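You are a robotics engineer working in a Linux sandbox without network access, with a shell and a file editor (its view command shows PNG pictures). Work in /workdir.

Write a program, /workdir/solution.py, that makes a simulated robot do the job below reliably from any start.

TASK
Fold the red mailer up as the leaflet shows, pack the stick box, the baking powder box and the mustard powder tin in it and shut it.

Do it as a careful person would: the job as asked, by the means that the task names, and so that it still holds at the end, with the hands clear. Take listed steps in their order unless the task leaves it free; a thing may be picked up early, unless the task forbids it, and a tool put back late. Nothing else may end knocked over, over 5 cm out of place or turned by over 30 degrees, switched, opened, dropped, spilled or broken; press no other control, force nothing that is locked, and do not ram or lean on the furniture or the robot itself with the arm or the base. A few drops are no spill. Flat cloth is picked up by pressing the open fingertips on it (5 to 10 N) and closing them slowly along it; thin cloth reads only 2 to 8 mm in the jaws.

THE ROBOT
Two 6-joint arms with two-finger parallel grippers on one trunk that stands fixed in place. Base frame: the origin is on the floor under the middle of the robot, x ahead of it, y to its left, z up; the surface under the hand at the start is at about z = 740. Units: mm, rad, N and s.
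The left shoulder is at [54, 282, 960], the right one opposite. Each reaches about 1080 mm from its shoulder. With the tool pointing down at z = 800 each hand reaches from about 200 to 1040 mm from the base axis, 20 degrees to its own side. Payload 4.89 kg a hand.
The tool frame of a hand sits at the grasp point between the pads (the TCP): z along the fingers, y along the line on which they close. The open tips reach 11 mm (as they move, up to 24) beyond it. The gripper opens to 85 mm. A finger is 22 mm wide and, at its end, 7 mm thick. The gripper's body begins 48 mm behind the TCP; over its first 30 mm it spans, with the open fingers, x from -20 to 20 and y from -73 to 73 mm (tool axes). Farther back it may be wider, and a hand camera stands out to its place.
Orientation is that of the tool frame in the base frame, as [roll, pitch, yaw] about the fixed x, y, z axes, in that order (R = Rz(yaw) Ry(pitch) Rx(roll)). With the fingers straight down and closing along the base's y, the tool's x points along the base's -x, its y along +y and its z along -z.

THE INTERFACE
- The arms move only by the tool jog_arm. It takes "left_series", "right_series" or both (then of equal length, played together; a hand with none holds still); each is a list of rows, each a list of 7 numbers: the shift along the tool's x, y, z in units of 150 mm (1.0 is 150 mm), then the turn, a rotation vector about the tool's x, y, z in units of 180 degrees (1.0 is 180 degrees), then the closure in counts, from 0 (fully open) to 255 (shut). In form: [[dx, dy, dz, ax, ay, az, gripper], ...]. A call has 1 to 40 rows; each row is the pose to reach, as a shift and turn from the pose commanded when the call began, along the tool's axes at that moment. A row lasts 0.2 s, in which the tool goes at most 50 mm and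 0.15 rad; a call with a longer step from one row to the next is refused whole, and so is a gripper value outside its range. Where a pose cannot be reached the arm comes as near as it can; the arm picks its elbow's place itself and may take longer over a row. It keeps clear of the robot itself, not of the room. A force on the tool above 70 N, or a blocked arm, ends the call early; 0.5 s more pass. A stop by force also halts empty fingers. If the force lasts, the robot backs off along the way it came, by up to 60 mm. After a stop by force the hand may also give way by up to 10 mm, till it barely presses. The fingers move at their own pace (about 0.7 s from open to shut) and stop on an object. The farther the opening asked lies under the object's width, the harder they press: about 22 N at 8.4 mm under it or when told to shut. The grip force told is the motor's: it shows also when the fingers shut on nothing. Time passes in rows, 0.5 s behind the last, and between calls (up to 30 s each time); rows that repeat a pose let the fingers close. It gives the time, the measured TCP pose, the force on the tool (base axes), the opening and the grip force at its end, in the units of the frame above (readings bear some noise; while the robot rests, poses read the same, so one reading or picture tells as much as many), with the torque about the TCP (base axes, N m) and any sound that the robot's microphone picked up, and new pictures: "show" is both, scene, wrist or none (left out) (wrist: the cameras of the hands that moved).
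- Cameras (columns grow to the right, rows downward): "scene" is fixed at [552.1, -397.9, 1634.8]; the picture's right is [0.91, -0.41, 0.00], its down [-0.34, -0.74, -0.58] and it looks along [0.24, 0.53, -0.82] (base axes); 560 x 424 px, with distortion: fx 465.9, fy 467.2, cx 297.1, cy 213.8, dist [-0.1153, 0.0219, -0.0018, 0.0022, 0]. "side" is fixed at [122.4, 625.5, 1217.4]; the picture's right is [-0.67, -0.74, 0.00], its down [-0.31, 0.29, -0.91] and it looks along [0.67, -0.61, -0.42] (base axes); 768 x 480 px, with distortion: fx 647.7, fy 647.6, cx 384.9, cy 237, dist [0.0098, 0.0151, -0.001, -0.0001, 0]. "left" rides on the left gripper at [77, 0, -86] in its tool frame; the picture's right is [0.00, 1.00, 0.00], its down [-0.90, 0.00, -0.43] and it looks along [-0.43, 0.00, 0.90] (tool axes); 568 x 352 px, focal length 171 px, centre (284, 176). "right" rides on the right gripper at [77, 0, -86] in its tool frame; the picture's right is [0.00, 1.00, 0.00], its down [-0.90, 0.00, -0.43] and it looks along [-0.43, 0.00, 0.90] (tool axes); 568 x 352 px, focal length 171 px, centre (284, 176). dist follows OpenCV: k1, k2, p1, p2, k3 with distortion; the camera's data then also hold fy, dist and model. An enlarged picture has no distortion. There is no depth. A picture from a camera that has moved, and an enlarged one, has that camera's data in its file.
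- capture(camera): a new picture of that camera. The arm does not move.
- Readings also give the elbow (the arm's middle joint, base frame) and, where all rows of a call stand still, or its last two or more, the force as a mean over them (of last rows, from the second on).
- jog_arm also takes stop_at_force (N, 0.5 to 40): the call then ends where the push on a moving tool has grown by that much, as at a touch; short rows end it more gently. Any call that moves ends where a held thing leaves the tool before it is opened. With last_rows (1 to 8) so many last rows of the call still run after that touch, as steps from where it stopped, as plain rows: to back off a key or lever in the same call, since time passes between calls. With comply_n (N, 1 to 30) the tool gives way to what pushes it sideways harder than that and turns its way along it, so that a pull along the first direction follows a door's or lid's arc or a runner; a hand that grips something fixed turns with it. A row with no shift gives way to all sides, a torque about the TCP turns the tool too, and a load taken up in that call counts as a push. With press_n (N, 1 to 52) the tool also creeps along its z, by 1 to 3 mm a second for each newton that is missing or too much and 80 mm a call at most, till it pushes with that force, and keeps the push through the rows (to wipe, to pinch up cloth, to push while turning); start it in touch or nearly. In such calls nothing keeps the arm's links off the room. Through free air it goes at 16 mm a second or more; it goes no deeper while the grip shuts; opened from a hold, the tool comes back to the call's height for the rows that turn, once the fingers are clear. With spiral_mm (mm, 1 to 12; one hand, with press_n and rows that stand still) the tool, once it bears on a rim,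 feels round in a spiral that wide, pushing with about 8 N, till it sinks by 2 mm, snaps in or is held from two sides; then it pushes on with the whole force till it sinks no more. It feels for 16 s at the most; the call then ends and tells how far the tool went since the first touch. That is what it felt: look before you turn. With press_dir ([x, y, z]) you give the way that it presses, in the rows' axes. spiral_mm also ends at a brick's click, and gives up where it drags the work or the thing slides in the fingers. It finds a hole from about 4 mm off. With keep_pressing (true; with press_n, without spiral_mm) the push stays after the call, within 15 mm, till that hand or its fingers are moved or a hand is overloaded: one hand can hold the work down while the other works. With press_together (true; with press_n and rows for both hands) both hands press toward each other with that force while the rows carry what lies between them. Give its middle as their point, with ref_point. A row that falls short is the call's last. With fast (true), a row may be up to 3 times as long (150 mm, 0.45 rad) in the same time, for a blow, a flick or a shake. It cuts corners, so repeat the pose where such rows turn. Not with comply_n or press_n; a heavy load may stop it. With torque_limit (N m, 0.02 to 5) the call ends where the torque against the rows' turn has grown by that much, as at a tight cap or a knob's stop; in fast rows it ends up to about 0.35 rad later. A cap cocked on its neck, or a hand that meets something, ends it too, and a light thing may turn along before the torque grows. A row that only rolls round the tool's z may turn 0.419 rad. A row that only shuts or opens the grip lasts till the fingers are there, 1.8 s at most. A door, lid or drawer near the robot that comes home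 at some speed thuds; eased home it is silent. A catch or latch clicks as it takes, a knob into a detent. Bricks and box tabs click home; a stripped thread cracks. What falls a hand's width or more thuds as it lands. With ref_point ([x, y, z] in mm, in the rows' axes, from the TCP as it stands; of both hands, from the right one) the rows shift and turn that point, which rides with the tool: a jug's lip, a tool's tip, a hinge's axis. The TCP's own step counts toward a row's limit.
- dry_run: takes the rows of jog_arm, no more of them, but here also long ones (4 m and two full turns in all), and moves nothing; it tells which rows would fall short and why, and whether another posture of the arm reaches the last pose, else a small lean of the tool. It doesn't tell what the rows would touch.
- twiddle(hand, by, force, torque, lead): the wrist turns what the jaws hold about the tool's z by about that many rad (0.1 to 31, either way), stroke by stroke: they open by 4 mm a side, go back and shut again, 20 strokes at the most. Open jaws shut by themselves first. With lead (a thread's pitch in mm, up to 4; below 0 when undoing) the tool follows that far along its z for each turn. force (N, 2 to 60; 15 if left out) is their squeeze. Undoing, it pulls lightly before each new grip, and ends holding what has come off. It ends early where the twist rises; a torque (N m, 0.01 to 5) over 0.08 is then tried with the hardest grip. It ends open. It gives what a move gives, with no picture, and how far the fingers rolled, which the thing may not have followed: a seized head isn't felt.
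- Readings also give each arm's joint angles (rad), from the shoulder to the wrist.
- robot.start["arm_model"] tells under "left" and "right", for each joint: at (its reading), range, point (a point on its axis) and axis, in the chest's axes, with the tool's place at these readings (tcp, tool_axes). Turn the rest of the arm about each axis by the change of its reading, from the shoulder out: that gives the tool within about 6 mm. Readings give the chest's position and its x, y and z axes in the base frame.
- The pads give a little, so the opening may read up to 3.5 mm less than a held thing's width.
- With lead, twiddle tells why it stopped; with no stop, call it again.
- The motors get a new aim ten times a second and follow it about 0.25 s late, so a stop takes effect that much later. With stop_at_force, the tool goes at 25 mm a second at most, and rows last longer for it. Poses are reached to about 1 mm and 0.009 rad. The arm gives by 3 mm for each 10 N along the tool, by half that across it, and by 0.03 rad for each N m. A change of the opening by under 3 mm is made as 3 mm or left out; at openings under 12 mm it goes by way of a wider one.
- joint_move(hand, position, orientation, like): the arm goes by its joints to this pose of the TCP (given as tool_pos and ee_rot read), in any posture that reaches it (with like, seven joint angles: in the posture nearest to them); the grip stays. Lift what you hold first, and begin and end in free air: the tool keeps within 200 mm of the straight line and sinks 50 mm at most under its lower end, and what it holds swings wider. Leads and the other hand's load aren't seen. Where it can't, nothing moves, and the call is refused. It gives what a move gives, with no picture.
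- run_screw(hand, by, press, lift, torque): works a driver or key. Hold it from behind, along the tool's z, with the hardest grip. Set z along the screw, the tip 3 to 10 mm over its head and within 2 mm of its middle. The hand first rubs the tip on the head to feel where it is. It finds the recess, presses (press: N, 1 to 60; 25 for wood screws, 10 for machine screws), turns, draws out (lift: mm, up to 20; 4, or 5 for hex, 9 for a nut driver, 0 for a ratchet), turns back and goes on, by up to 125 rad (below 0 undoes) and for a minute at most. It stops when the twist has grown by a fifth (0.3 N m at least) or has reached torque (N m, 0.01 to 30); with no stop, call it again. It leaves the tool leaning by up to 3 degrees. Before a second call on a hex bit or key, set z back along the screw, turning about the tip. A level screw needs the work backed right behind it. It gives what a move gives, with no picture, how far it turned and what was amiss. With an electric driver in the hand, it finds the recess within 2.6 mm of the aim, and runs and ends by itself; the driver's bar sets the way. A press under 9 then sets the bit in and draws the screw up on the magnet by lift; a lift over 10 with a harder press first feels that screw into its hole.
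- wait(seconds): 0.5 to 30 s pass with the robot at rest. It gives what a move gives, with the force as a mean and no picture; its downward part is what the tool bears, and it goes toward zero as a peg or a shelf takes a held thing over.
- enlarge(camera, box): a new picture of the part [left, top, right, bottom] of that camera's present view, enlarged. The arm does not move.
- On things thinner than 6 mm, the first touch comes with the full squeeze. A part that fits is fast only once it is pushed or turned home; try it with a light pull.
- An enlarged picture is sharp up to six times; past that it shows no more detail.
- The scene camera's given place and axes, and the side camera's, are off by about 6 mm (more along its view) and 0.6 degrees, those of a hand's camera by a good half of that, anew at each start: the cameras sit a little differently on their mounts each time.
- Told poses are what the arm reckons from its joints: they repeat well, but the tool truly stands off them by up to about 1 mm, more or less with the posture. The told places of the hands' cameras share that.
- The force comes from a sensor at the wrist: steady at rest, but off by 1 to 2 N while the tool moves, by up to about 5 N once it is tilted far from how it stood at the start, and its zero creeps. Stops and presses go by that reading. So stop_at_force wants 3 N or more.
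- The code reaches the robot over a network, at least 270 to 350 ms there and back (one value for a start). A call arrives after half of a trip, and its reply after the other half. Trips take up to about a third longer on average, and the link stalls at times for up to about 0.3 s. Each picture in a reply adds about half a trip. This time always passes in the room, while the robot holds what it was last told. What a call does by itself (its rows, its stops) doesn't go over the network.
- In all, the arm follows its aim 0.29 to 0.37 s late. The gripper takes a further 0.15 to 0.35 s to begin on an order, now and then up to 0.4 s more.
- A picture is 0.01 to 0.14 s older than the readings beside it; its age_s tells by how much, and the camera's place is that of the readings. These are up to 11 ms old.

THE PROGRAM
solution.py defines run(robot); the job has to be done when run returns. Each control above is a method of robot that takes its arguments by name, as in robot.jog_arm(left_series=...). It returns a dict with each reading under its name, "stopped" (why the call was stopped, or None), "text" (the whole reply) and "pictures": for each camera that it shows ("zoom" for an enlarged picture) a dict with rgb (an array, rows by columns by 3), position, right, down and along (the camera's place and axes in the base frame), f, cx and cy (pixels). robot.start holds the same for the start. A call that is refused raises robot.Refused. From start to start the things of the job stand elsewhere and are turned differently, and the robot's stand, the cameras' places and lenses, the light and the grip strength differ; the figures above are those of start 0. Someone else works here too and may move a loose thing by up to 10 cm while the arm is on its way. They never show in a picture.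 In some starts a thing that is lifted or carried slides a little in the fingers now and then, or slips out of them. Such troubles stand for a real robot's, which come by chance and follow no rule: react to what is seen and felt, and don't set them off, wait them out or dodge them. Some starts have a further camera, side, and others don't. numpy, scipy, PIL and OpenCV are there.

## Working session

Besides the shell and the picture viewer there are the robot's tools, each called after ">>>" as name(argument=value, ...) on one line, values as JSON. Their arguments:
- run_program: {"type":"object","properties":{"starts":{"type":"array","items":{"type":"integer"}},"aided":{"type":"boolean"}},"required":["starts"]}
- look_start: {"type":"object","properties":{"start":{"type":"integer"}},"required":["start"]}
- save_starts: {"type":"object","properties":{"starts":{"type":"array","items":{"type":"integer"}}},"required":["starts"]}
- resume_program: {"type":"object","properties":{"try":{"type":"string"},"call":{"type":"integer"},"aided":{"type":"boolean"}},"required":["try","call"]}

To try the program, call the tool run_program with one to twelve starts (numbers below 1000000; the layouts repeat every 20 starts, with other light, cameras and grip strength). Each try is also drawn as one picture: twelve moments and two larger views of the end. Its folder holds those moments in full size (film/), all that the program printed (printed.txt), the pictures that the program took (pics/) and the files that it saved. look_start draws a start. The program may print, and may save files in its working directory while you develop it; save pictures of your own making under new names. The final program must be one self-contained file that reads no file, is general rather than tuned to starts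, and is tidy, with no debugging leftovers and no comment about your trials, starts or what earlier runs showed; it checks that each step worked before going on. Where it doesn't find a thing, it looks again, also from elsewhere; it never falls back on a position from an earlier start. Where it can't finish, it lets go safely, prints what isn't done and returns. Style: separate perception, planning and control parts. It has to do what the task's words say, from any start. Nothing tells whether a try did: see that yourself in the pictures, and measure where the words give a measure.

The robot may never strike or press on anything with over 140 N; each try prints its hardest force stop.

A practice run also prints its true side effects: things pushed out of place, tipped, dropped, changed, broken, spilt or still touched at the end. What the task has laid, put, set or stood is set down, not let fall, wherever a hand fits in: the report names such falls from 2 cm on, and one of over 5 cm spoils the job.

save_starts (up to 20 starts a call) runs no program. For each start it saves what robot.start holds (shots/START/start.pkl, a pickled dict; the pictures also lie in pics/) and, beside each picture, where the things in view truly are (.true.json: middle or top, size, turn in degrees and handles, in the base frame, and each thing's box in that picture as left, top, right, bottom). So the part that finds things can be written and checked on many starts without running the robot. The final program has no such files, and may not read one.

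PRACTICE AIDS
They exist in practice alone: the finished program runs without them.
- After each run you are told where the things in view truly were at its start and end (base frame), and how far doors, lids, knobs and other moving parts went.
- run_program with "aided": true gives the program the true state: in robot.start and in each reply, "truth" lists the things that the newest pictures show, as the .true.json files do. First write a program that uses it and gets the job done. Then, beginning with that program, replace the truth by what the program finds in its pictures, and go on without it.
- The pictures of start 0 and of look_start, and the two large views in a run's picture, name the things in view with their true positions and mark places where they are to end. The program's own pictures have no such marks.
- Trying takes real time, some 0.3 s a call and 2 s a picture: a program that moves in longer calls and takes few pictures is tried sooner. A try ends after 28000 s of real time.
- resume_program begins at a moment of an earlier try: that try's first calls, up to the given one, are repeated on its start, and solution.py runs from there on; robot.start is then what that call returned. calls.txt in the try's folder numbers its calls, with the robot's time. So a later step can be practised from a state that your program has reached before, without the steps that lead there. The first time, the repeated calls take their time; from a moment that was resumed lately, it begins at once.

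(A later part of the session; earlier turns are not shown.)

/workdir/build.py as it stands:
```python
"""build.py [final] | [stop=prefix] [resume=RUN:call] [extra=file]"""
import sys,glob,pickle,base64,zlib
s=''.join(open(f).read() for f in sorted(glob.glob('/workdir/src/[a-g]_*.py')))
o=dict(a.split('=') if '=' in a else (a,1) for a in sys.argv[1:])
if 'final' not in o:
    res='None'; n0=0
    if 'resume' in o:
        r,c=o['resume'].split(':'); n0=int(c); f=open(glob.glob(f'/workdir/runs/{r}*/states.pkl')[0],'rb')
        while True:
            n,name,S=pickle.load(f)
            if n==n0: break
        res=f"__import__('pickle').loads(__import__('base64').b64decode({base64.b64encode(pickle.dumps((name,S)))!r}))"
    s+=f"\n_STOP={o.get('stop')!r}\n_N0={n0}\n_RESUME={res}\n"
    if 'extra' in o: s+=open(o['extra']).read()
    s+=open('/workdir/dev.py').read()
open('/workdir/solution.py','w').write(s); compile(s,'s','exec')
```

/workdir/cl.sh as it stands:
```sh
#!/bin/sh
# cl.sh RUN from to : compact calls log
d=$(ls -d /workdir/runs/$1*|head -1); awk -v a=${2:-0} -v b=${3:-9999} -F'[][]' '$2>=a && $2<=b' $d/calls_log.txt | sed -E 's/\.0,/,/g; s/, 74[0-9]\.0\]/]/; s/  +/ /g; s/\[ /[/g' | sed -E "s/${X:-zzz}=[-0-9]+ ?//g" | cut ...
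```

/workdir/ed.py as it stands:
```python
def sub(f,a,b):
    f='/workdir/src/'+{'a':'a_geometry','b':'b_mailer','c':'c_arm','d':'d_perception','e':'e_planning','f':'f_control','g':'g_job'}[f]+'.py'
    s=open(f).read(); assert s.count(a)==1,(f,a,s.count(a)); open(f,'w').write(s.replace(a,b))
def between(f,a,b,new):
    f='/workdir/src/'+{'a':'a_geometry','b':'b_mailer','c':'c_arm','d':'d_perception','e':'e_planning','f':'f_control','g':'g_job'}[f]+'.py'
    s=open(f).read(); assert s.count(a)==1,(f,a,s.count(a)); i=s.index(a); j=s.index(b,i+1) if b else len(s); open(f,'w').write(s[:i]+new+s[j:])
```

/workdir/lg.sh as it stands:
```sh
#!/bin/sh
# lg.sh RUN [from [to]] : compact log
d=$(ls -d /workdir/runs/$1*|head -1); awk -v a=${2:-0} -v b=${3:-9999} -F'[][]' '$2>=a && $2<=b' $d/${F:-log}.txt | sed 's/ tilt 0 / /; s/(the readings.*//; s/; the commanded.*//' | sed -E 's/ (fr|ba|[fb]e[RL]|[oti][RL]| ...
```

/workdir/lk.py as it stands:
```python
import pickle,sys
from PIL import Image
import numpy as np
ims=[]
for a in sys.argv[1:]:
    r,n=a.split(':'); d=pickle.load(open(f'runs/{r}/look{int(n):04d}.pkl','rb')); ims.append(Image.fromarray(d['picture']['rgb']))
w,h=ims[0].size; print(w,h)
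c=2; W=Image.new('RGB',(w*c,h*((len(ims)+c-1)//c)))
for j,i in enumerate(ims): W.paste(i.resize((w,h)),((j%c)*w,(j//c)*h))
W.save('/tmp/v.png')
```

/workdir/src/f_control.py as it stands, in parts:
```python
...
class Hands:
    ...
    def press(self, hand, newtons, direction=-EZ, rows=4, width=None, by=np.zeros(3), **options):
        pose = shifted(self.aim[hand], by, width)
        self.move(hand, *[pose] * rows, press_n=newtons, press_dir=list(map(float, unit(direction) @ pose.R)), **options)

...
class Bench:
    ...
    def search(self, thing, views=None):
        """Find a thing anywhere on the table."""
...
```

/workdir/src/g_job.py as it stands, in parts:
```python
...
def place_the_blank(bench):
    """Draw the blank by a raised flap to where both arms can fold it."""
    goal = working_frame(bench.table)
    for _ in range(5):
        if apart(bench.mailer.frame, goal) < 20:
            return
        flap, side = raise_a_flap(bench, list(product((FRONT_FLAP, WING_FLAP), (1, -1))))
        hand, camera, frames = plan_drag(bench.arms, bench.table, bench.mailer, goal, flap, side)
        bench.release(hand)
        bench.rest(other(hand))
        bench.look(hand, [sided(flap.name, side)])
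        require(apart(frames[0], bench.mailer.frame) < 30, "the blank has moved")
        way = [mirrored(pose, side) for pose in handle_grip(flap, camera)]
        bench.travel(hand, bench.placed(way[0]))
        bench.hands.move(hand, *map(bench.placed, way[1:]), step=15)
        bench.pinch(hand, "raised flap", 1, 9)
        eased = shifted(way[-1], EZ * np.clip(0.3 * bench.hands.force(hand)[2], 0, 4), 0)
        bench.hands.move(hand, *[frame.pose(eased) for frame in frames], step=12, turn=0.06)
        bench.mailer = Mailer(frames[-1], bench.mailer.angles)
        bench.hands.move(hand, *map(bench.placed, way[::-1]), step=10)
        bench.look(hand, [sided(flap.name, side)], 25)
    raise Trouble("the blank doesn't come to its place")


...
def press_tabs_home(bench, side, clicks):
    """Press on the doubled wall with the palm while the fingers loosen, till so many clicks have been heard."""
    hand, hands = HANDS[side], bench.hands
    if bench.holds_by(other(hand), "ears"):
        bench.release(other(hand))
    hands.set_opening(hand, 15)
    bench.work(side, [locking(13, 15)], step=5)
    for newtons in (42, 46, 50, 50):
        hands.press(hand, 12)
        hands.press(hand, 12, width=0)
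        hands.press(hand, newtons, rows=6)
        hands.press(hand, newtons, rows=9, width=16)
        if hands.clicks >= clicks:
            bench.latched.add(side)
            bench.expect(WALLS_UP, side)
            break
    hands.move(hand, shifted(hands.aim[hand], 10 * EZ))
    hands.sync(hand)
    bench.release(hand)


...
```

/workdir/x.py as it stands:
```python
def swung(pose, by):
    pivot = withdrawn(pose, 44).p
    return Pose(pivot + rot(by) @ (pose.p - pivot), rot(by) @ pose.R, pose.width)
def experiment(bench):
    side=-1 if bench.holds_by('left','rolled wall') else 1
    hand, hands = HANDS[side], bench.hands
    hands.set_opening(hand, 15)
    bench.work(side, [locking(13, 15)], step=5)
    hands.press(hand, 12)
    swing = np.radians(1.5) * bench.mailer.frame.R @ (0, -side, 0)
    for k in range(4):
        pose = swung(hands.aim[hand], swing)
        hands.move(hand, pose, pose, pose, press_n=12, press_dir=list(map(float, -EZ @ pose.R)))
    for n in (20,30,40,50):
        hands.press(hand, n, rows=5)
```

```bash
cd /workdir && cat runs/077*/log.txt | cut -c1-200; X='[fb]e[RL]' ./cl.sh 077
```

```text
[257] l 2 [-95.3 2.3 54.8] F [1.3 1. -0.7] w 15.6 [600, -3] -91.0 0 fr=91 ba=91 oL=90 tL=54 iL=120
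[258] l 3 [-95.5 1.2 40.9] F [1.3 0.6 0.6] w 15.6 [600, -3] -91.0 0 fr=91 ba=91 oL=90 tL=54 iL=121
[259] l 4 12 [-94.9 1.2 32.9] F [1.2 -2.4 14.2] w 15.2 [600, -3] -91.0 0 fr=91 ba=91 oL=90 tL=60 iL=116
[260] l 3 12 [-95.8 1.2 32.7] F [1.8 -2.2 12.5] w 15.6 [600, -3] -91.0 0 fr=91 ba=91 oL=90 tL=62 iL=116
[261] l 3 12 [-97. 1.7 32.7] F [2. -2.5 12.1] w 15.6 [600, -3] -91.0 0 fr=91 ba=91 oL=90 tL=63 iL=116
[262] l 3 12 [-97.6 1.5 32.7] F [1.8 -1.6 12.3] w 15.6 [600, -3] -91.0 0 fr=91 ba=91 oL=90 tL=64 iL=116
[263] l 3 12 [-97.9 1.5 32.7] F [3. -1.1 12.3] w 16.8 [600, -3] -91.0 0 fr=91 ba=91 oL=90 tL=65 iL=115
[264] l 5 20 [-97.8 1.6 32.5] F [2.4 -2.4 19.1] w 16.4 [600, -3] -91.0 0 fr=91 ba=91 oL=90 tL=66 iL=114
[265] l 5 30 [-97.8 1.8 32.2] F [1.2 -3.8 29.7] w 16.4 [600, -3] -91.0 0 fr=91 ba=91 oL=90 tL=67 iL=113
[266] l 5 40 [-97.9 1.8 31.7] F [2.2 -1.7 40.4] w 16.4 [600, -3] -91.0 0 fr=91 ba=91 oL=90 tL=69 iL=111 wL=12
[267] l 5 50 [-97.8 2.1 31.2] F [1.3 -5. 49.4] w 16.0 [600, -3] -91.0 0 fr=91 ba=91 oL=90 tL=70 iL=110 wL=12cat: 'runs/077*/log.txt': No such file or directory
```

```bash
cd /workdir && sed -i 's/^    hands.set_opening(hand, 15)/    if bench.holds_by(other(hand), "ears"): bench.release(other(hand))\n    hands.set_opening(hand, 15)/' x.py && python3 build.py resume=073_start13:256 extra=x.py
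```

```text
(no output)
```

>>> resume_program(try="073_start13", call=256, aided=true)

```text
start 13: the program ran to its end; ended at 709 s after 14 calls; force stops 0; side effects: gift box left side is still touched; gift box left roll is still touched; gift box left inner is still touched; picture: runs/078_start13/film.png
truly, at the start (base frame, mm): red mailer middle [641.0, 133.0, 741.0], turned -107.0 degrees; stick box middle [873.0, 434.0, 749.0], turned -10.0 degrees; red mailer inside top [645.0, 132.0, 743.0], turned -107.0 degrees; baking powder box middle [778.0, -130.0, 749.0], turned -101.0 degrees; mustard powder tin middle [647.0, -250.0, 749.0], turned 103.0 degrees; red mailer left front ear middle [591.0, 273.0, 741.0], turned to -0.0 degrees (shut 90.0, open 0.0); red mailer right inner wall middle [581.0, -63.0, 741.0], turned to 0.0 degrees (shut 90.0, open 0.0); red mailer right wall top middle [592.0, -29.0, 741.0], turned to 0.0 degrees (shut 90.0, open 0.0); red mailer left wall top middle [690.0, 294.0, 741.0], turned to 0.0 degrees (shut 90.0, open 0.0); red mailer left inner wall middle [701.0, 329.0, 741.0], turned to 0.0 degrees (shut 90.0, open 0.0); red mailer left outer wall middle [679.0, 259.0, 741.0], turned to -0.0 degrees (shut 90.0, open 0.0); red mailer right outer wall middle [603.0, 7.0, 741.0], turned to -0.0 degrees (shut 90.0, open 0.0); red mailer front wall middle [555.0, 159.0, 741.0], turned to 0.0 degrees (shut 90.0, open 0.0); red mailer right front ear middle [521.0, 44.0, 741.0], turned to -0.0 degrees (shut 90.0, open 0.0); red mailer right back ear middle [691.0, -8.0, 741.0], turned to 0.0 degrees (shut 90.0, open 0.0); red mailer left back ear middle [761.0, 222.0, 741.0], turned to 0.0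 degrees (shut 90.0, open 0.0)
truly, at the end (base frame, mm): red mailer middle [599.0, 1.0, 741.0], turned -91.0 degrees; stick box middle [873.0, 434.0, 749.0], turned -10.0 degrees; red mailer inside top [603.0, 0.0, 743.0], turned -91.0 degrees; baking powder box middle [768.0, -333.0, 749.0], turned -180.0 degrees; mustard powder tin middle [647.0, -333.0, 749.0], turned 104.0 degrees; red mailer left outer wall middle [601.0, 99.0, 775.0], turned to 90.4 degrees (shut 90.0, open 0.0); red mailer left inner wall middle [601.0, 92.0, 778.0], turned to 110.0 degrees (shut 90.0, open 0.0); red mailer left back ear middle [636.0, 95.0, 777.0], turned to 90.0 degrees (shut 90.0, open 0.0); red mailer left front ear middle [565.0, 96.0, 777.0], turned to 90.0 degrees (shut 90.0, open 0.0); red mailer left wall top middle [601.0, 95.0, 810.0], turned to 68.8 degrees (shut 90.0, open 0.0); red mailer right lid wing middle [662.0, -113.0, 863.0], turned to -1.4 degrees (shut 90.0, open 0.0); red mailer left lid wing middle [661.0, 111.0, 863.0], turned to 11.6 degrees (shut 90.0, open 0.0); red mailer back wall middle [660.0, -1.0, 775.0], turned to 82.3 degrees (shut 90.0, open 0.0); red mailer front wall middle [538.0, 2.0, 774.0], turned to 82.3 degrees (shut 90.0, open 0.0); red mailer tuck flap middle [664.0, -1.0, 948.0], turned to 0.2 degrees (shut 90.0, open 0.0); red mailer lid middle [664.0, -1.0, 863.0], turned to 7.6 degrees (shut 90.0, open 0.0)
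truly, parts that move: red mailer left front ear turns from 90 (shut) to 0 (open) degrees: -0 at the start, -0 to 90.2 on the way, 90 at the end; red mailer right inner wall turns from 90 (shut) to 0 (open) degrees: 0 at the start, 0 to 0 on the way, 0 at the end; red mailer right wall top turns from 90 (shut) to 0 (open) degrees: 0 at the start, -0.5 to 0 on the way, -0.5 at the end; red mailer left wall top turns from 90 (shut) to 0 (open) degrees: 0 at the start, 0 to 68.8 on the way, 68.8 at the end; red mailer left inner wall turns from 90 (shut) to 0 (open) degrees: 0 at the start, 0 to 125.7 on the way, 110 at the end; red mailer left outer wall turns from 90 (shut) to 0 (open) degrees: -0 at the start, -0 to 90.5 on the way, 90.4 at the end; red mailer right outer wall turns from 90 (shut) to 0 (open) degrees: -0 at the start, -0 to 0.1 on the way, 0.1 at the end; red mailer front wall turns from 90 (shut) to 0 (open) degrees: 0 at the start, 0 to 91.3 on the way, 82.3 at the end
```

```bash
cd /workdir && cat runs/078*/log.txt | cut -c1-100; X='[fb]e[RL]' ./cl.sh 078 260
```

```text
[257] STOP stopped in row 4 (right hand): the held thing left the tool; the commanded pose is now th
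[260] l 2 [-95.4 1.6 54.9] F [-0.3 0.2 -0.2] w 15.6 [598, 0] -91.0 0 fr=90 ba=84 li=7 oL=90 tL=50 iL=120 wL=11
[261] l 3 [-95.4 1.6 41.7] F [-0.7 1. 2.2] w 16.0 [598, 0] -91.0 0 fr=84 ba=83 li=8 oL=90 tL=50 iL=123 wL=12
[262] l 4 12 [-95.8 1.3 34.3] F [-1.1 -0.4 4.9] w 16.0 [598, 1] -91.0 0 fr=84 ba=83 li=8 oL=90 tL=51 iL=122 wL=12
[263] l 3 12 [-96.5 1.3 32.9] F [-0.9 -0.8 11. ] w 15.2 [598, 1] -91.0 0 fr=81 ba=81 li=8 oL=90 tL=57 iL=118 wL=12
[264] l 3 12 [-97.3 1.3 32.9] F [0.3 -0.7 10.9] w 15.2 [598, 1] -91.0 0 fr=81 ba=81 li=8 oL=90 tL=58 iL=118 wL=12
[265] l 3 12 [-98.4 1.4 32.8] F [-0.5 0.2 13.6] w 15.2 [598, 1] -91.0 0 fr=82 ba=82 li=8 oL=90 tL=60 iL=118 wL=12
[266] l 3 12 [-99.1 1.5 32.6] F [1.2 1.6 10.9] w 15.2 [598, 1] -91.0 0 fr=82 ba=82 li=8 oL=90 tL=61 iL=118 wL=12
[267] l 5 20 [-99.1 1.4 32.2] F [0.4 0. 19.2] w 15.6 [598, 1] -91.0 0 fr=82 ba=82 li=8 oL=90 tL=63 iL=116 wL=12
[268] l 5 30 [-98.8 1.3 31.6] F [-0.6 -3.8 28.9] w 16.0 [598, 1] -91.0 0 fr=82 ba=82 li=8 oL=90 tL=66 iL=113 wL=12
[269] l 5 40 [-98.5 1.2 31.1] F [0.3 -3.9 40.5] w 16.0 [599, 1] -91.0 0 fr=82 ba=82 li=8 oL=90 tL=69 iL=110 wL=12
[270] l 5 50 [-98.3 1.3 31.1] F [-0.8 -5.3 48.7] w 16.0 [599, 1] -91.0 0 fr=82 ba=82 li=8 oL=90 tL=69 iL=110 wL=12
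```

```bash
cd /workdir && cat > e_.py <<'E'
from ed import *
sub('g','''    for newtons in (42, 46, 50, 50):
''','''    for _ in range(5):
''')
sub('g','''        hands.press(hand, newtons, rows=6)
        hands.press(hand, newtons, rows=9, width=16)
''','''        hands.press(hand, 50, rows=6)
        hands.press(hand, 50, rows=9, width=16)
''')
E
python3 e_.py; python3 build.py
```

```text
(no output)
```

>>> run_program(starts=[13,19,3,9,0,4], aided=true)

```text
start 13: the program ran to its end; ended at 1129 s after 419 calls; force stops 0; side effects: none; picture: runs/079_start13/film.png
truly, at the start (base frame, mm): red mailer middle [641.0, 133.0, 741.0], turned -107.0 degrees; stick box middle [873.0, 434.0, 749.0], turned -10.0 degrees; red mailer inside top [645.0, 132.0, 743.0], turned -107.0 degrees; baking powder box middle [778.0, -130.0, 749.0], turned -101.0 degrees; mustard powder tin middle [647.0, -250.0, 749.0], turned 103.0 degrees; red mailer left front ear middle [591.0, 273.0, 741.0], turned to -0.0 degrees (shut 90.0, open 0.0); red mailer right inner wall middle [581.0, -63.0, 741.0], turned to 0.0 degrees (shut 90.0, open 0.0); red mailer right wall top middle [592.0, -29.0, 741.0], turned to 0.0 degrees (shut 90.0, open 0.0); red mailer left wall top middle [690.0, 294.0, 741.0], turned to 0.0 degrees (shut 90.0, open 0.0); red mailer left inner wall middle [701.0, 329.0, 741.0], turned to 0.0 degrees (shut 90.0, open 0.0); red mailer left outer wall middle [679.0, 259.0, 741.0], turned to -0.0 degrees (shut 90.0, open 0.0); red mailer right outer wall middle [603.0, 7.0, 741.0], turned to -0.0 degrees (shut 90.0, open 0.0); red mailer front wall middle [555.0, 159.0, 741.0], turned to 0.0 degrees (shut 90.0, open 0.0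); red mailer right front ear middle [521.0, 44.0, 741.0], turned to -0.0 degrees (shut 90.0, open 0.0); red mailer right back ear middle [691.0, -8.0, 741.0], turned to 0.0 degrees (shut 90.0, open 0.0); red mailer left back ear middle [761.0, 222.0, 741.0], turned to 0.0 degrees (shut 90.0, open 0.0)
truly, at the end (base frame, mm): red mailer middle [603.0, 2.0, 741.0], turned -87.0 degrees; stick box middle [633.0, -2.0, 752.0], turned 93.0 degrees; red mailer inside top [607.0, 2.0, 743.0], turned -87.0 degrees; baking powder box middle [583.0, -43.0, 752.0], turned -88.0 degrees; mustard powder tin middle [581.0, 41.0, 752.0], turned 94.0 degrees
truly, parts that move: red mailer left front ear turns from 90 (shut) to 0 (open) degrees: -0 at the start, -12.1 to 162.7 on the way, 89.5 at the end; red mailer right inner wall turns from 90 (shut) to 0 (open) degrees: 0 at the start, 0 to 136.2 on the way, 88.9 at the end; red mailer right wall top turns from 90 (shut) to 0 (open) degrees: 0 at the start, -2.2 to 94.6 on the way, 90.5 at the end; red mailer left wall top turns from 90 (shut) to 0 (open) degrees: 0 at the start, -2.2 to 94.5 on the way, 90 at the end; red mailer left inner wall turns from 90 (shut) to 0 (open) degrees: 0 at the start, 0 to 136 on the way, 89.4 at the end; red mailer left outer wall turns from 90 (shut) to 0 (open) degrees: -0 at the start, -0 to 90.4 on the way, 89.6 at the end; red mailer right outer wall turns from 90 (shut) to 0 (open) degrees: -0 at the start, -0 to 90.5 on the way, 89.6 at the end; red mailer front wall turns from 90 (shut) to 0 (open) degrees: 0 at the start, 0 to 144.6 on the way, 89.2 at the end
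The mailer is folded, packed and shut.

start 19: the program ran to its end; ended at 1152 s after 444 calls; force stops 0; side effects: none; picture: runs/079_start19/film.png
truly, at the start (base frame, mm): red mailer middle [694.0, -46.0, 741.0], turned -107.0 degrees; stick box middle [621.0, 217.0, 749.0], turned -93.0 degrees; red mailer inside top [697.0, -47.0, 743.0], turned -107.0 degrees; baking powder box middle [783.0, -430.0, 749.0], turned -148.0 degrees; mustard powder tin middle [821.0, -322.0, 749.0], turned -178.0 degrees; red mailer right inner wall middle [633.0, -241.0, 741.0], turned to 0.0 degrees (shut 90.0, open 0.0); red mailer left front ear middle [645.0, 95.0, 741.0], turned to -0.0 degrees (shut 90.0, open 0.0); red mailer right wall top middle [643.0, -207.0, 741.0], turned to 0.0 degrees (shut 90.0, open 0.0); red mailer left inner wall middle [755.0, 150.0, 741.0], turned to 0.0 degrees (shut 90.0, open 0.0); red mailer left wall top middle [744.0, 116.0, 741.0], turned to 0.0 degrees (shut 90.0, open 0.0); red mailer left outer wall middle [733.0, 80.0, 741.0], turned to -0.0 degrees (shut 90.0, open 0.0); red mailer right outer wall middle [654.0, -172.0, 741.0], turned to -0.0 degrees (shut 90.0, open 0.0); red mailer right front ear middle [573.0, -134.0, 741.0], turned to -0.0 degrees (shut 90.0, open 0.0); red mailer front wall middle [608.0, -19.0, 741.0], turned to 0.0 degrees (shut 90.0, open 0.0); red mailer right back ear middle [743.0, -187.0, 741.0], turned to 0.0 degrees (shut 90.0, open 0.0); red mailer left back ear middle [814.0, 43.0, 741.0], turned to 0.0 degrees (shut 90.0, open 0.0)
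truly, at the end (base frame, mm): red mailer middle [649.0, 6.0, 741.0], turned -89.0 degrees; stick box middle [681.0, 4.0, 752.0], turned -89.0 degrees; red mailer inside top [653.0, 6.0, 743.0], turned -89.0 degrees; baking powder box middle [629.0, -40.0, 752.0], turned -91.0 degrees; mustard powder tin middle [628.0, 44.0, 752.0], turned -170.0 degrees
truly, parts that move: red mailer right inner wall turns from 90 (shut) to 0 (open) degrees: 0 at the start, 0 to 138.6 on the way, 93.7 at the end; red mailer left front ear turns from 90 (shut) to 0 (open) degrees: -0 at the start, -11.3 to 161.6 on the way, 89.5 at the end; red mailer right wall top turns from 90 (shut) to 0 (open) degrees: 0 at the start, -2.1 to 90 on the way, 85.7 at the end; red mailer left inner wall turns from 90 (shut) to 0 (open) degrees: 0 at the start, 0 to 137.1 on the way, 89.5 at the end; red mailer left wall top turns from 90 (shut) to 0 (open) degrees: 0 at the start, -2.3 to 94.4 on the way, 89.9 at the end; red mailer left outer wall turns from 90 (shut) to 0 (open) degrees: -0 at the start, -0 to 90.5 on the way, 89.6 at the end; red mailer right outer wall turns from 90 (shut) to 0 (open) degrees: -0 at the start, -0 to 91.5 on the way, 89.6 at the end; red mailer right front ear turns from 90 (shut) to 0 (open) degrees: -0 at the start, -11.5 to 163.6 on the way, 89.5 at the end
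shut the lid: the lid doesn't stay shut
The mailer is folded, packed and shut.

start 3: the program ran to its end; ended at 1155 s after 446 calls; force stops 1, the hardest at 70 N; side effects: none; picture: runs/079_start3/film.png
truly, at the start (base frame, mm): red mailer middle [589.0, -41.0, 741.0], turned -79.0 degrees; stick box middle [727.0, 240.0, 749.0], turned 179.0 degrees; red mailer inside top [593.0, -40.0, 743.0], turned -79.0 degrees; baking powder box middle [676.0, -363.0, 749.0], turned -67.0 degrees; mustard powder tin middle [510.0, -275.0, 749.0], turned 58.0 degrees; red mailer right inner wall middle [627.0, -243.0, 741.0], turned to 0.0 degrees (shut 90.0, open 0.0); red mailer left inner wall middle [550.0, 160.0, 741.0], turned to 0.0 degrees (shut 90.0, open 0.0); red mailer right front ear middle [524.0, -176.0, 741.0], turned to -0.0 degrees (shut 90.0, open 0.0); red mailer left back ear middle [653.0, 94.0, 741.0], turned to 0.0 degrees (shut 90.0, open 0.0); red mailer right wall top middle [621.0, -207.0, 741.0], turned to 0.0 degrees (shut 90.0, open 0.0); red mailer left wall top middle [557.0, 125.0, 741.0], turned to 0.0 degrees (shut 90.0, open 0.0); red mailer left lid wing middle [743.0, 102.0, 741.0], turned to 0.0 degrees (shut 90.0, open 0.0); red mailer left outer wall middle [564.0, 89.0, 741.0], turned to -0.0 degrees (shut 90.0, open 0.0); red mailer right outer wall middle [614.0, -171.0, 741.0], turned to -0.0 degrees (shut 90.0, open 0.0); red mailer left front ear middle [479.0, 60.0, 741.0], turned to -0.0 degrees (shut 90.0, open 0.0); red mailer right back ear middle [698.0, -142.0, 741.0], turned to 0.0 degrees (shut 90.0, open 0.0)
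truly, at the end (base frame, mm): red mailer middle [684.0, -73.0, 741.0], turned -118.0 degrees; stick box middle [707.0, -87.0, 752.0], turned 61.0 degrees; red mailer inside top [687.0, -75.0, 743.0], turned -118.0 degrees; baking powder box middle [639.0, -96.0, 752.0], turned -120.0 degrees; mustard powder tin middle [690.0, -4.0, 752.0], turned 51.0 degrees; red mailer right lid wing middle [646.0, -151.0, 836.0], turned to 90.3 degrees (shut 90.0, open 0.0); red mailer right wall top middle [640.0, -157.0, 809.0], turned to 77.2 degrees (shut 90.0, open 0.0); red mailer tuck flap middle [647.0, -54.0, 889.0], turned to 63.2 degrees (shut 90.0, open 0.0); red mailer lid middle [703.0, -83.0, 852.0], turned to 37.9 degrees (shut 90.0, open 0.0); red mailer right back ear middle [667.0, -172.0, 774.0], turned to 89.5 degrees (shut 90.0, open 0.0); red mailer right inner wall middle [641.0, -154.0, 777.0], turned to 102.0 degrees (shut 90.0, open 0.0); red mailer right outer wall middle [638.0, -160.0, 775.0], turned to 89.7 degrees (shut 90.0, open 0.0); red mailer right front ear middle [612.0, -143.0, 774.0], turned to 89.5 degrees (shut 90.0, open 0.0); red mailer back wall middle [734.0, -99.0, 775.0], turned to 90.3 degrees (shut 90.0, open 0.0); red mailer front wall middle [634.0, -47.0, 775.0], turned to 90.1 degrees (shut 90.0, open 0.0); red mailer left lid wing middle [727.0, 3.0, 836.0], turned to 89.4 degrees (shut 90.0, open 0.0)
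truly, parts that move: red mailer right inner wall turns from 90 (shut) to 0 (open) degrees: 0 at the start, 0 to 137 on the way, 102 at the end; red mailer left inner wall turns from 90 (shut) to 0 (open) degrees: 0 at the start, 0 to 137.2 on the way, 96.9 at the end; red mailer right front ear turns from 90 (shut) to 0 (open) degrees: -0 at the start, -12.2 to 162.7 on the way, 89.5 at the end; red mailer left back ear turns from 90 (shut) to 0 (open) degrees: 0 at the start, -15.9 to 161.5 on the way, 89.5 at the end; red mailer right wall top turns from 90 (shut) to 0 (open) degrees: 0 at the start, -2.1 to 82.6 on the way, 77.2 at the end; red mailer left wall top turns from 90 (shut) to 0 (open) degrees: 0 at the start, -2.2 to 94.2 on the way, 82.5 at the end; red mailer left lid wing turns from 90 (shut) to 0 (open) degrees: 0 at the start, -2.2 to 170.9 on the way, 89.4 at the end; red mailer left outer wall turns from 90 (shut) to 0 (open) degrees: -0 at the start, -0 to 90.4 on the way, 89.6 at the end
shut the lid: the lid doesn't stay shut
shut the lid: the fingers missed the side wall
shut the lid: the fingers missed the side wall
shut the lid: the fingers missed the side wall
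Not done: shut the lid

start 9: the program ran to its end; ended at 1110 s after 418 calls; force stops 0; side effects: none; picture: runs/079_start9/film.png
truly, at the start (base frame, mm): red mailer middle [562.0, -135.0, 741.0], turned -78.0 degrees; stick box middle [509.0, 247.0, 749.0], turned 169.0 degrees; red mailer inside top [566.0, -134.0, 743.0], turned -78.0 degrees; baking powder box middle [665.0, -482.0, 749.0], turned -24.0 degrees; mustard powder tin middle [757.0, -362.0, 749.0], turned 171.0 degrees; red mailer right front ear middle [499.0, -270.0, 741.0], turned to -0.0 degrees (shut 90.0, open 0.0); red mailer left inner wall middle [521.0, 66.0, 741.0], turned to 0.0 degrees (shut 90.0, open 0.0); red mailer right inner wall middle [603.0, -336.0, 741.0], turned to 0.0 degrees (shut 90.0, open 0.0); red mailer right wall top middle [596.0, -300.0, 741.0], turned to 0.0 degrees (shut 90.0, open 0.0); red mailer left wall top middle [528.0, 31.0, 741.0], turned to 0.0 degrees (shut 90.0, open 0.0); red mailer right outer wall middle [588.0, -264.0, 741.0], turned to -0.0 degrees (shut 90.0, open 0.0); red mailer left outer wall middle [536.0, -5.0, 741.0], turned to -0.0 degrees (shut 90.0, open 0.0); red mailer left back ear middle [625.0, 1.0, 741.0], turned to 0.0 degrees (shut 90.0, open 0.0); red mailer left front ear middle [451.0, -35.0, 741.0], turned to -0.0 degrees (shut 90.0, open 0.0); red mailer left lid wing middle [714.0, 11.0, 741.0], turned to 0.0 degrees (shut 90.0, open 0.0); red mailer front wall middle [474.0, -153.0, 741.0], turned to 0.0 degrees (shut 90.0, open 0.0)
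truly, at the end (base frame, mm): red mailer middle [559.0, 2.0, 741.0], turned -87.0 degrees; stick box middle [588.0, -3.0, 752.0], turned 93.0 degrees; red mailer inside top [563.0, 2.0, 743.0], turned -87.0 degrees; baking powder box middle [540.0, -45.0, 752.0], turned -88.0 degrees; mustard powder tin middle [534.0, 39.0, 752.0], turned -174.0 degrees
truly, parts that move: red mailer right front ear turns from 90 (shut) to 0 (open) degrees: -0 at the start, -12.6 to 162.8 on the way, 89.5 at the end; red mailer left inner wall turns from 90 (shut) to 0 (open) degrees: 0 at the start, 0 to 136 on the way, 89.9 at the end; red mailer right inner wall turns from 90 (shut) to 0 (open) degrees: 0 at the start, 0 to 136.7 on the way, 89.7 at the end; red mailer right wall top turns from 90 (shut) to 0 (open) degrees: 0 at the start, -2.2 to 94.1 on the way, 89.7 at the end; red mailer left wall top turns from 90 (shut) to 0 (open) degrees: 0 at the start, -2.2 to 94 on the way, 89.5 at the end; red mailer right outer wall turns from 90 (shut) to 0 (open) degrees: -0 at the start, -0 to 90.5 on the way, 89.6 at the end; red mailer left outer wall turns from 90 (shut) to 0 (open) degrees: -0 at the start, -0 to 90.5 on the way, 89.6 at the end; red mailer left back ear turns from 90 (shut) to 0 (open) degrees: 0 at the start, -16.5 to 158.4 on the way, 89.5 at the end
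The mailer is folded, packed and shut.

start 0: the program ran to its end; ended at 1270 s after 467 calls; force stops 0; side effects: none; picture: runs/079_start0/film.png
truly, at the start (base frame, mm): red mailer middle [694.0, 46.0, 741.0], turned -81.0 degrees; stick box middle [784.0, 383.0, 749.0], turned 92.0 degrees; red mailer inside top [698.0, 47.0, 743.0], turned -81.0 degrees; baking powder box middle [971.0, -245.0, 749.0], turned 135.0 degrees; mustard powder tin middle [931.0, -143.0, 749.0], turned -16.0 degrees; red mailer right front ear middle [626.0, -87.0, 741.0], turned to -0.0 degrees (shut 90.0, open 0.0); red mailer right inner wall middle [727.0, -156.0, 741.0], turned to 0.0 degrees (shut 90.0, open 0.0); red mailer left inner wall middle [661.0, 249.0, 741.0], turned to 0.0 degrees (shut 90.0, open 0.0); red mailer right wall top middle [721.0, -121.0, 741.0], turned to 0.0 degrees (shut 90.0, open 0.0); red mailer left front ear middle [587.0, 150.0, 741.0], turned to -0.0 degrees (shut 90.0, open 0.0); red mailer left wall top middle [667.0, 213.0, 741.0], turned to 0.0 degrees (shut 90.0, open 0.0); red mailer left outer wall middle [673.0, 176.0, 741.0], turned to -0.0 degrees (shut 90.0, open 0.0); red mailer right outer wall middle [715.0, -84.0, 741.0], turned to -0.0 degrees (shut 90.0, open 0.0); red mailer left back ear middle [762.0, 179.0, 741.0], turned to 0.0 degrees (shut 90.0, open 0.0); red mailer front wall middle [606.0, 32.0, 741.0], turned to 0.0 degrees (shut 90.0, open 0.0); red mailer right back ear middle [801.0, -58.0, 741.0], turned to 0.0 degrees (shut 90.0, open 0.0)
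truly, at the end (base frame, mm): red mailer middle [736.0, -72.0, 741.0], turned -102.0 degrees; stick box middle [763.0, -79.0, 752.0], turned -101.0 degrees; red mailer inside top [740.0, -73.0, 743.0], turned -102.0 degrees; baking powder box middle [700.0, -109.0, 752.0], turned -104.0 degrees; mustard powder tin middle [719.0, -19.0, 752.0], turned 113.0 degrees; red mailer right lid wing middle [717.0, -156.0, 823.0], turned to 90.7 degrees (shut 90.0, open 0.0); red mailer right wall top middle [717.0, -165.0, 809.0], turned to 89.5 degrees (shut 90.0, open 0.0); red mailer tuck flap middle [680.0, -61.0, 863.0], turned to 62.9 degrees (shut 90.0, open 0.0); red mailer lid middle [749.0, -75.0, 842.0], turned to 51.9 degrees (shut 90.0, open 0.0); red mailer right outer wall middle [716.0, -169.0, 775.0], turned to 89.6 degrees (shut 90.0, open 0.0); red mailer right inner wall middle [718.0, -162.0, 776.0], turned to 89.9 degrees (shut 90.0, open 0.0); red mailer right back ear middle [748.0, -171.0, 774.0], turned to 89.5 degrees (shut 90.0, open 0.0); red mailer right front ear middle [687.0, -159.0, 773.0], turned to 89.5 degrees (shut 90.0, open 0.0); red mailer back wall middle [791.0, -83.0, 775.0], turned to 90.1 degrees (shut 90.0, open 0.0); red mailer front wall middle [681.0, -61.0, 775.0], turned to 90.7 degrees (shut 90.0, open 0.0); red mailer left lid wing middle [752.0, 14.0, 823.0], turned to 88.3 degrees (shut 90.0, open 0.0)
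truly, parts that move: red mailer right front ear turns from 90 (shut) to 0 (open) degrees: -0 at the start, -12.8 to 161.6 on the way, 89.5 at the end; red mailer right inner wall turns from 90 (shut) to 0 (open) degrees: 0 at the start, 0 to 138 on the way, 89.9 at the end; red mailer left inner wall turns from 90 (shut) to 0 (open) degrees: 0 at the start, 0 to 135.9 on the way, 89.7 at the end; red mailer right wall top turns from 90 (shut) to 0 (open) degrees: 0 at the start, -2.2 to 93.9 on the way, 89.5 at the end; red mailer left front ear turns from 90 (shut) to 0 (open) degrees: -0 at the start, -12.6 to 162.4 on the way, 89.5 at the end; red mailer left wall top turns from 90 (shut) to 0 (open) degrees: 0 at the start, -2.2 to 94 on the way, 89.7 at the end; red mailer left outer wall turns from 90 (shut) to 0 (open) degrees: -0 at the start, -0 to 90.5 on the way, 89.6 at the end; red mailer right outer wall turns from 90 (shut) to 0 (open) degrees: -0 at the start, -0 to 91.5 on the way, 89.6 at the end
shut the lid: the lid doesn't stay shut
shut the lid: the fingers missed the side wall
shut the lid: the fingers missed the side wall
shut the lid: the fingers missed the side wall
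Not done: shut the lid

start 4: the program ran to its end; ended at 1197 s after 457 calls; force stops 0; side effects: none; picture: runs/079_start4/film.png
truly, at the start (base frame, mm): red mailer middle [660.0, -72.0, 741.0], turned -61.0 degrees; stick box middle [758.0, 355.0, 749.0], turned 21.0 degrees; red mailer inside top [664.0, -70.0, 743.0], turned -61.0 degrees; baking powder box middle [555.0, -313.0, 749.0], turned 175.0 degrees; mustard powder tin middle [784.0, -423.0, 749.0], turned 146.0 degrees; red mailer left inner wall middle [561.0, 108.0, 741.0], turned to 0.0 degrees (shut 90.0, open 0.0); red mailer left wall top middle [579.0, 76.0, 741.0], turned to 0.0 degrees (shut 90.0, open 0.0); red mailer left outer wall middle [596.0, 44.0, 741.0], turned to -0.0 degrees (shut 90.0, open 0.0); red mailer right inner wall middle [759.0, -252.0, 741.0], turned to 0.0 degrees (shut 90.0, open 0.0); red mailer left front ear middle [525.0, -10.0, 741.0], turned to -0.0 degrees (shut 90.0, open 0.0); red mailer left back ear middle [680.0, 76.0, 741.0], turned to 0.0 degrees (shut 90.0, open 0.0); red mailer right front ear middle [641.0, -220.0, 741.0], turned to -0.0 degrees (shut 90.0, open 0.0); red mailer right wall top middle [742.0, -220.0, 741.0], turned to 0.0 degrees (shut 90.0, open 0.0); red mailer right outer wall middle [724.0, -188.0, 741.0], turned to -0.0 degrees (shut 90.0, open 0.0); red mailer left lid wing middle [762.0, 112.0, 741.0], turned to 0.0 degrees (shut 90.0, open 0.0); red mailer front wall middle [582.0, -115.0, 741.0], turned to 0.0 degrees (shut 90.0, open 0.0)
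truly, at the end (base frame, mm): red mailer middle [661.0, -89.0, 741.0], turned -111.0 degrees; stick box middle [688.0, -100.0, 752.0], turned -111.0 degrees; red mailer inside top [665.0, -91.0, 743.0], turned -111.0 degrees; baking powder box middle [625.0, -118.0, 752.0], turned -113.0 degrees; mustard powder tin middle [654.0, -35.0, 752.0], turned 148.0 degrees; red mailer right lid wing middle [628.0, -171.0, 823.0], turned to 88.5 degrees (shut 90.0, open 0.0); red mailer right wall top middle [628.0, -179.0, 809.0], turned to 90.0 degrees (shut 90.0, open 0.0); red mailer lid middle [673.0, -94.0, 842.0], turned to 51.8 degrees (shut 90.0, open 0.0); red mailer tuck flap middle [608.0, -69.0, 863.0], turned to 64.5 degrees (shut 90.0, open 0.0); red mailer right back ear middle [657.0, -189.0, 774.0], turned to 89.5 degrees (shut 90.0, open 0.0); red mailer right outer wall middle [626.0, -182.0, 775.0], turned to 89.6 degrees (shut 90.0, open 0.0); red mailer right inner wall middle [629.0, -175.0, 776.0], turned to 89.4 degrees (shut 90.0, open 0.0); red mailer right front ear middle [599.0, -168.0, 773.0], turned to 89.5 degrees (shut 90.0, open 0.0); red mailer back wall middle [714.0, -109.0, 775.0], turned to 90.2 degrees (shut 90.0, open 0.0); red mailer front wall middle [608.0, -70.0, 775.0], turned to 90.7 degrees (shut 90.0, open 0.0); red mailer left lid wing middle [690.0, -6.0, 823.0], turned to 88.3 degrees (shut 90.0, open 0.0)
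truly, parts that move: red mailer left inner wall turns from 90 (shut) to 0 (open) degrees: 0 at the start, 0 to 135.6 on the way, 94.2 at the end; red mailer left wall top turns from 90 (shut) to 0 (open) degrees: 0 at the start, -2.2 to 88.8 on the way, 85.2 at the end; red mailer left outer wall turns from 90 (shut) to 0 (open) degrees: -0 at the start, -0 to 90.5 on the way, 89.6 at the end; red mailer right inner wall turns from 90 (shut) to 0 (open) degrees: 0 at the start, -0.4 to 136.3 on the way, 89.4 at the end; red mailer left front ear turns from 90 (shut) to 0 (open) degrees: -0 at the start, -11.5 to 161.2 on the way, 89.5 at the end; red mailer left back ear turns from 90 (shut) to 0 (open) degrees: 0 at the start, -14.9 to 158.2 on the way, 89.5 at the end; red mailer right front ear turns from 90 (shut) to 0 (open) degrees: -0 at the start, -11.4 to 162.3 on the way, 89.5 at the end; red mailer right wall top turns from 90 (shut) to 0 (open) degrees: 0 at the start, -2.3 to 94 on the way, 90 at the end
shut the lid: the lid doesn't stay shut
shut the lid: the fingers missed the side wall
shut the lid: the fingers missed the side wall
shut the lid: the fingers missed the side wall
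Not done: shut the lid
```

```bash
cd /workdir && for s in 0 13; do d=runs/079_start$s; n=$(grep -m1 '= shut' $d/log.txt | sed 's/\[\([0-9]*\)\].*/\1/'); X='(fr|ba|[fb]e[RL]|[oti][RL])' W=130 ./cl.sh 079_start$s $((n+4)) $((n+17)); echo; done; n=$(grep -m1 '= shut' runs/079_start0/log.txt | sed 's/\[\([0-9]*\)\].*/\1/'); W=150 ./lg.sh 079_start0 $((n+15)) $((n+35))
```

```text
[422] r 10 [163. -2.7 251.6] F [-1.6 -0.1 1.5] w 85.3 [646, 0] -87.0 0 li=-32 wR=91 wL=88
[424] r 18 [59.5 151. 260.8] F [1.1 0.2 0.4] w 36.4 [646, 0] -87.0 0 li=-32 tu=40 wR=91 wL=88
[425] r 3 [59.7 136. 231.4] F [0.9 0.9 0.8] w 36.4 [646, 0] -87.0 0 li=-30 tu=40 wR=91 wL=88
[426] r 38 [0.1 17.3 170.4] F [1.5 -1.4 5. ] w 46.8 [646, 1] -87.0 0 li=19 tu=110 wR=91 wL=88
[427] l 2 [-94.6 -28.8 73.2] F [0.9 -0.6 -1.1] w 23.7 [646, 1] -87.0 0 li=19 tu=111 wR=91 wL=88
[428] l 2 [-94.4 -62.7 145. ] F [0.9 -0.1 -1.6] w 23.7 [650, 1] -88.0 0 li=20 tu=108 wR=91 wL=88
[429] l 18 [-489.3 -171.5 339.9] F [0.3 0.9 -1.2] w 23.7 [650, 1] -88.0 0 li=20 tu=108 wR=91 wL=88
[430] r 20 [0.3 -41.7 110.1] F [-2. 0.8 3. ] w 41.6 [657, 2] -86.0 0 li=65 tu=97 wR=91 wL=89
[431] r 10 [0.2 -37.5 99.9] F [0.8 0.6 3.2] w 43.5 [661, 2] -86.0 0 li=79 tu=63 wR=91 wL=89
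[432] r 12 [0.1 -56.6 75.4] F [0.2 4.5 6. ] w 85.3 [658, 3] -86.0 0 li=86 tu=56 wR=91 wL=89
[433] r 8 10 [0.4 -56.6 74.1] F [0.3 3.1 9.4] w 85.5 [658, 3] -86.0 0 li=86 tu=52 wR=91 wL=89
[434] r 5 [0.6 -56.3 109.5] F [0. 0.8 -0.2] w 85.3 [657, 2] -86.0 0 li=62 tu=52 wR=91 wL=89
[435] r 4 [0.8 -156.6 229.6] F [0.5 0.8 -0.1] w 85.3 [656, 3] -86.0 0 li=52 tu=52 wR=91 wL=88

[403] r 10 [163.7 -2.5 251.8] F [-1.6 1.4 -0.8] w 84.8 [602, 1] -87.0 0 li=-32 wR=90 wL=88
[405] r 18 [60.1 152.5 260.6] F [-0. 1.1 0.4] w 37.2 [602, 2] -87.0 0 li=-32 tu=40 wR=90 wL=88
[406] r 3 [59.7 137.4 230.8] F [-0.7 1.5 0.5] w 37.2 [602, 1] -87.0 0 li=-30 tu=40 wR=90 wL=88
[407] r 39 [0.3 17.9 170. ] F [1.9 -0.9 4. ] w 44.8 [603, 2] -87.0 0 li=20 tu=109 wR=90 wL=88
[408] l 2 [-95.6 -28.7 73.2] F [0.3 -0.4 0.3] w 23.6 [603, 2] -87.0 0 li=20 tu=109 wR=90 wL=88
[409] l 2 [-96.2 -63.1 145.1] F [0.3 0.2 -0.5] w 23.6 [603, 2] -87.0 0 li=20 tu=109 wR=90 wL=88
[410] l 18 [-486.1 -126.1 340.6] F [0.6 0.2 0. ] w 23.6 [604, 2] -87.0 0 li=20 tu=108 wR=90 wL=88
[411] r 20 [0.7 -41. 109.4] F [-1. -0.4 0.7] w 41.2 [603, 2] -87.0 0 li=64 tu=110 wR=90 wL=89
[412] r 10 [0.6 -38.1 99.6] F [-2.3 1.8 1.7] w 43.2 [605, 2] -87.0 0 li=77 tu=100 wR=90 wL=89
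[413] r 12 [1. -56.4 72.7] F [-0.4 2.9 2.3] w 85.2 [603, 2] -87.0 0 li=87 tu=92 wR=90 wL=89
[414] r 8 10 [0.9 -55.8 67.2] F [1. 1.9 9.8] w 85.6 [603, 2] -87.0 0 li=91 tu=88 wR=90 wL=89
[415] r 5 [0.9 -55.8 103. ] F [-0.2 1.1 0. ] w 85.2 [603, 2] -87.0 0 li=91 tu=88 wR=90 wL=89
[416] r 4 [0.1 -156.3 222.7] F [-0.4 1.1 -0.8] w 85.2 [603, 2] -87.0 0 li=91 tu=88 wR=90 wL=89

[437] LOOK r sup 0.74 mis 0.017 1.2s at [659.3 3.5 -86.2] err [3.3 0.5 -0.2] li=52/52 tu=51/52 
[437] > recover
[440] LOOK r sup 0.80 mis 0.001 0.9s at [658.8 3.2 -85.9] err [2.8 0.2 0.1] li=51/52 tu=54/52 
[440] ===== shut the lid
[440] > hold_wall -1
[443] pinch side wall 0.0 [-7.7 -3.1 41.1]
[443] TROUBLE hold_wall the fingers missed the side wall
[443] > recover
[448] LOOK r sup 0.79 mis 0.000 0.9s at [685.8 -20.3 -90.3] err [2.8 0.7 -0.3] li=51/52 tu=64/61 
[448] ===== shut the lid
[448] > hold_wall -1
[451] pinch side wall 0.0 [-7.9 -10.2 47.1]
[451] TROUBLE hold_wall the fingers missed the side wall
[451] > recover
```

```bash
cd /workdir && cat > lid.py <<'E'
import sys,glob,re
for pat in sys.argv[1:]:
  for d in sorted(glob.glob(f'runs/{pat}*')):
    try: L=open(d+'/calls_log.txt').read().splitlines()
    except: continue
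    ks=[i for i,l in enumerate(L) if re.search(r'\] r 20 ',l) and 'wL=8' in l or re.search(r'\] r 20 .*wL=9',l)]
    ks=[i for i in ks if re.search(r'li=[5-7]\d',L[i])]
    for i in ks:
        def g(l):
            m=re.search(r'F \[([^]]*)\] w ([\d.]+) \[([\d.]+)',l); F=m[1].split()
            return f"x{float(m[3]):.0f} w{m[2]} Fy{F[1]} Fz{F[2]} "+'/'.join(re.findall(r'(?:li|tu)=(-?\d+)',l))
        print(d[5:].replace('_start',':'),' | '.join(g(L[k]) for k in (i-4,i,i+1)), '|', '/'.join(re.findall(r'(?:li|tu)=(-?\d+)',L[i+4])))
E
python3 lid.py 064 069 073 079
```

```text
064:6 x652 w45.4 Fy-2.5 Fz4.8 15/110 | x650 w41.3 Fy0.5 Fz3.6 62/115 | x654 w44.2 Fy0.4 Fz3.9 76/101 | 91/88
064:7 x649 w45.6 Fy-1.9 Fz3.6 14/110 | x648 w40.5 Fy-0.9 Fz-1.3 62/114 | x651 w43.2 Fy0.8 Fz1.1 76/101 | 91/88
064:9 x565 w44.8 Fy-1.8 Fz3.8 14/112 | x562 w41.6 Fy2.3 Fz1.6 61/117 | x564 w46.0 Fy1. Fz3.1 75/102 | 78/100
069:1 x532 w44.4 Fy-1.3 Fz3.4 14/111 | x534 w45.6 Fy1. Fz1.3 61/108 | x533 w41.2 Fy-0.4 Fz2.8 63/111 | 91/88
069:10 x611 w43.9 Fy-1.9 Fz4.9 14/113 | x612 w39.6 Fy0.1 Fz2.2 64/113 | x615 w42.2 Fy-0.3 Fz2.8 77/100 | 91/88
069:11 x576 w44.4 Fy-2.9 Fz4. 14/111 | x574 w40.5 Fy-1. Fz2.8 63/114 | x577 w42.9 Fy-2.3 Fz2.9 76/101 | 91/88
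069:12 x609 w45.2 Fy-1.6 Fz5.4 15/110 | x609 w41.6 Fy0.1 Fz2.1 63/112 | x611 w43.2 Fy0.7 Fz3. 76/101 | 78/100
069:2 x529 w46.5 Fy-1.6 Fz2.8 14/109 | x528 w40.2 Fy-0.9 Fz2. 63/113 | x530 w43.0 Fy0.3 Fz2.5 76/101 | 91/88
069:3 x607 w44.4 Fy-1.7 Fz4.4 14/112 | x605 w40.8 Fy0.3 Fz1.3 59/116 | x606 w40.4 Fy-0.8 Fz1. 62/116 | 78/100
073:14 x647 w45.1 Fy-1.8 Fz2.5 13/110 | x650 w39.7 Fy-0.1 Fz0.7 64/109 | x651 w44.8 Fy-0.8 Fz1.7 76/101 | 91/88
073:15 x571 w45.1 Fy-1. Fz4.5 14/110 | x572 w40.0 Fy-0.7 Fz1.3 63/110 | x574 w42.4 Fy0.6 Fz2.1 77/100 | 91/88
073:16 x520 w45.1 Fy-1.1 Fz3.2 13/110 | x518 w40.4 Fy0.2 Fz2. 62/115 | x521 w43.2 Fy0.1 Fz2. 76/101 | 91/88
073:17 x604 w44.9 Fy-1.4 Fz2.6 14/111 | x605 w40.8 Fy-0.2 Fz0.2 63/112 | x606 w42.7 Fy0.6 Fz1.2 77/100 | 91/88
073:18 x606 w45.5 Fy-1.1 Fz4.4 14/110 | x604 w41.6 Fy-1.1 Fz3.7 62/114 | x607 w43.6 Fy-0.8 Fz3.7 76/101 | 91/88
079:0 x646 w46.8 Fy-1.4 Fz5. 19/110 | x657 w41.6 Fy0.8 Fz3. 65/97 | x661 w43.5 Fy0.6 Fz3.2 79/63 | 62/52
079:0 x658 w85.3 Fy4.5 Fz6. 86/56 | x656 w85.3 Fy-2.6 Fz2.6 52/52 | x656 w85.3 Fy-1.6 Fz2.3 52/52 | 63/62
079:13 x603 w44.8 Fy-0.9 Fz4. 20/109 | x603 w41.2 Fy-0.4 Fz0.7 64/110 | x605 w43.2 Fy1.8 Fz1.7 77/100 | 91/88
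079:19 x651 w45.2 Fy-1.4 Fz4. 21/110 | x653 w41.2 Fy-0.3 Fz2. 64/109 | x651 w43.2 Fy1.2 Fz1.9 77/100 | 91/88
079:3 x600 w45.6 Fy-1.7 Fz4.7 20/109 | x604 w40.4 Fy0.1 Fz1.8 53/109 | x606 w44.0 Fy1.9 Fz22.7 57/108 | 68/89
079:4 x599 w46.0 Fy-2.3 Fz3.4 20/109 | x604 w45.2 Fy-0. Fz19.4 57/106 | x605 w43.7 Fy-1.8 Fz1.2 62/91 | 86/52
079:4 x605 w85.1 Fy-1.8 Fz5.1 86/58 | x604 w85.1 Fy-1.5 Fz-1.2 52/52 | x604 w85.1 Fy-2.3 Fz-0.7 52/52 | 62/64
079:9 x560 w45.2 Fy-2.8 Fz5.1 20/111 | x560 w41.6 Fy1.8 Fz2. 63/113 | x560 w44.1 Fy1.1 Fz1.9 76/101 | 91/88
```

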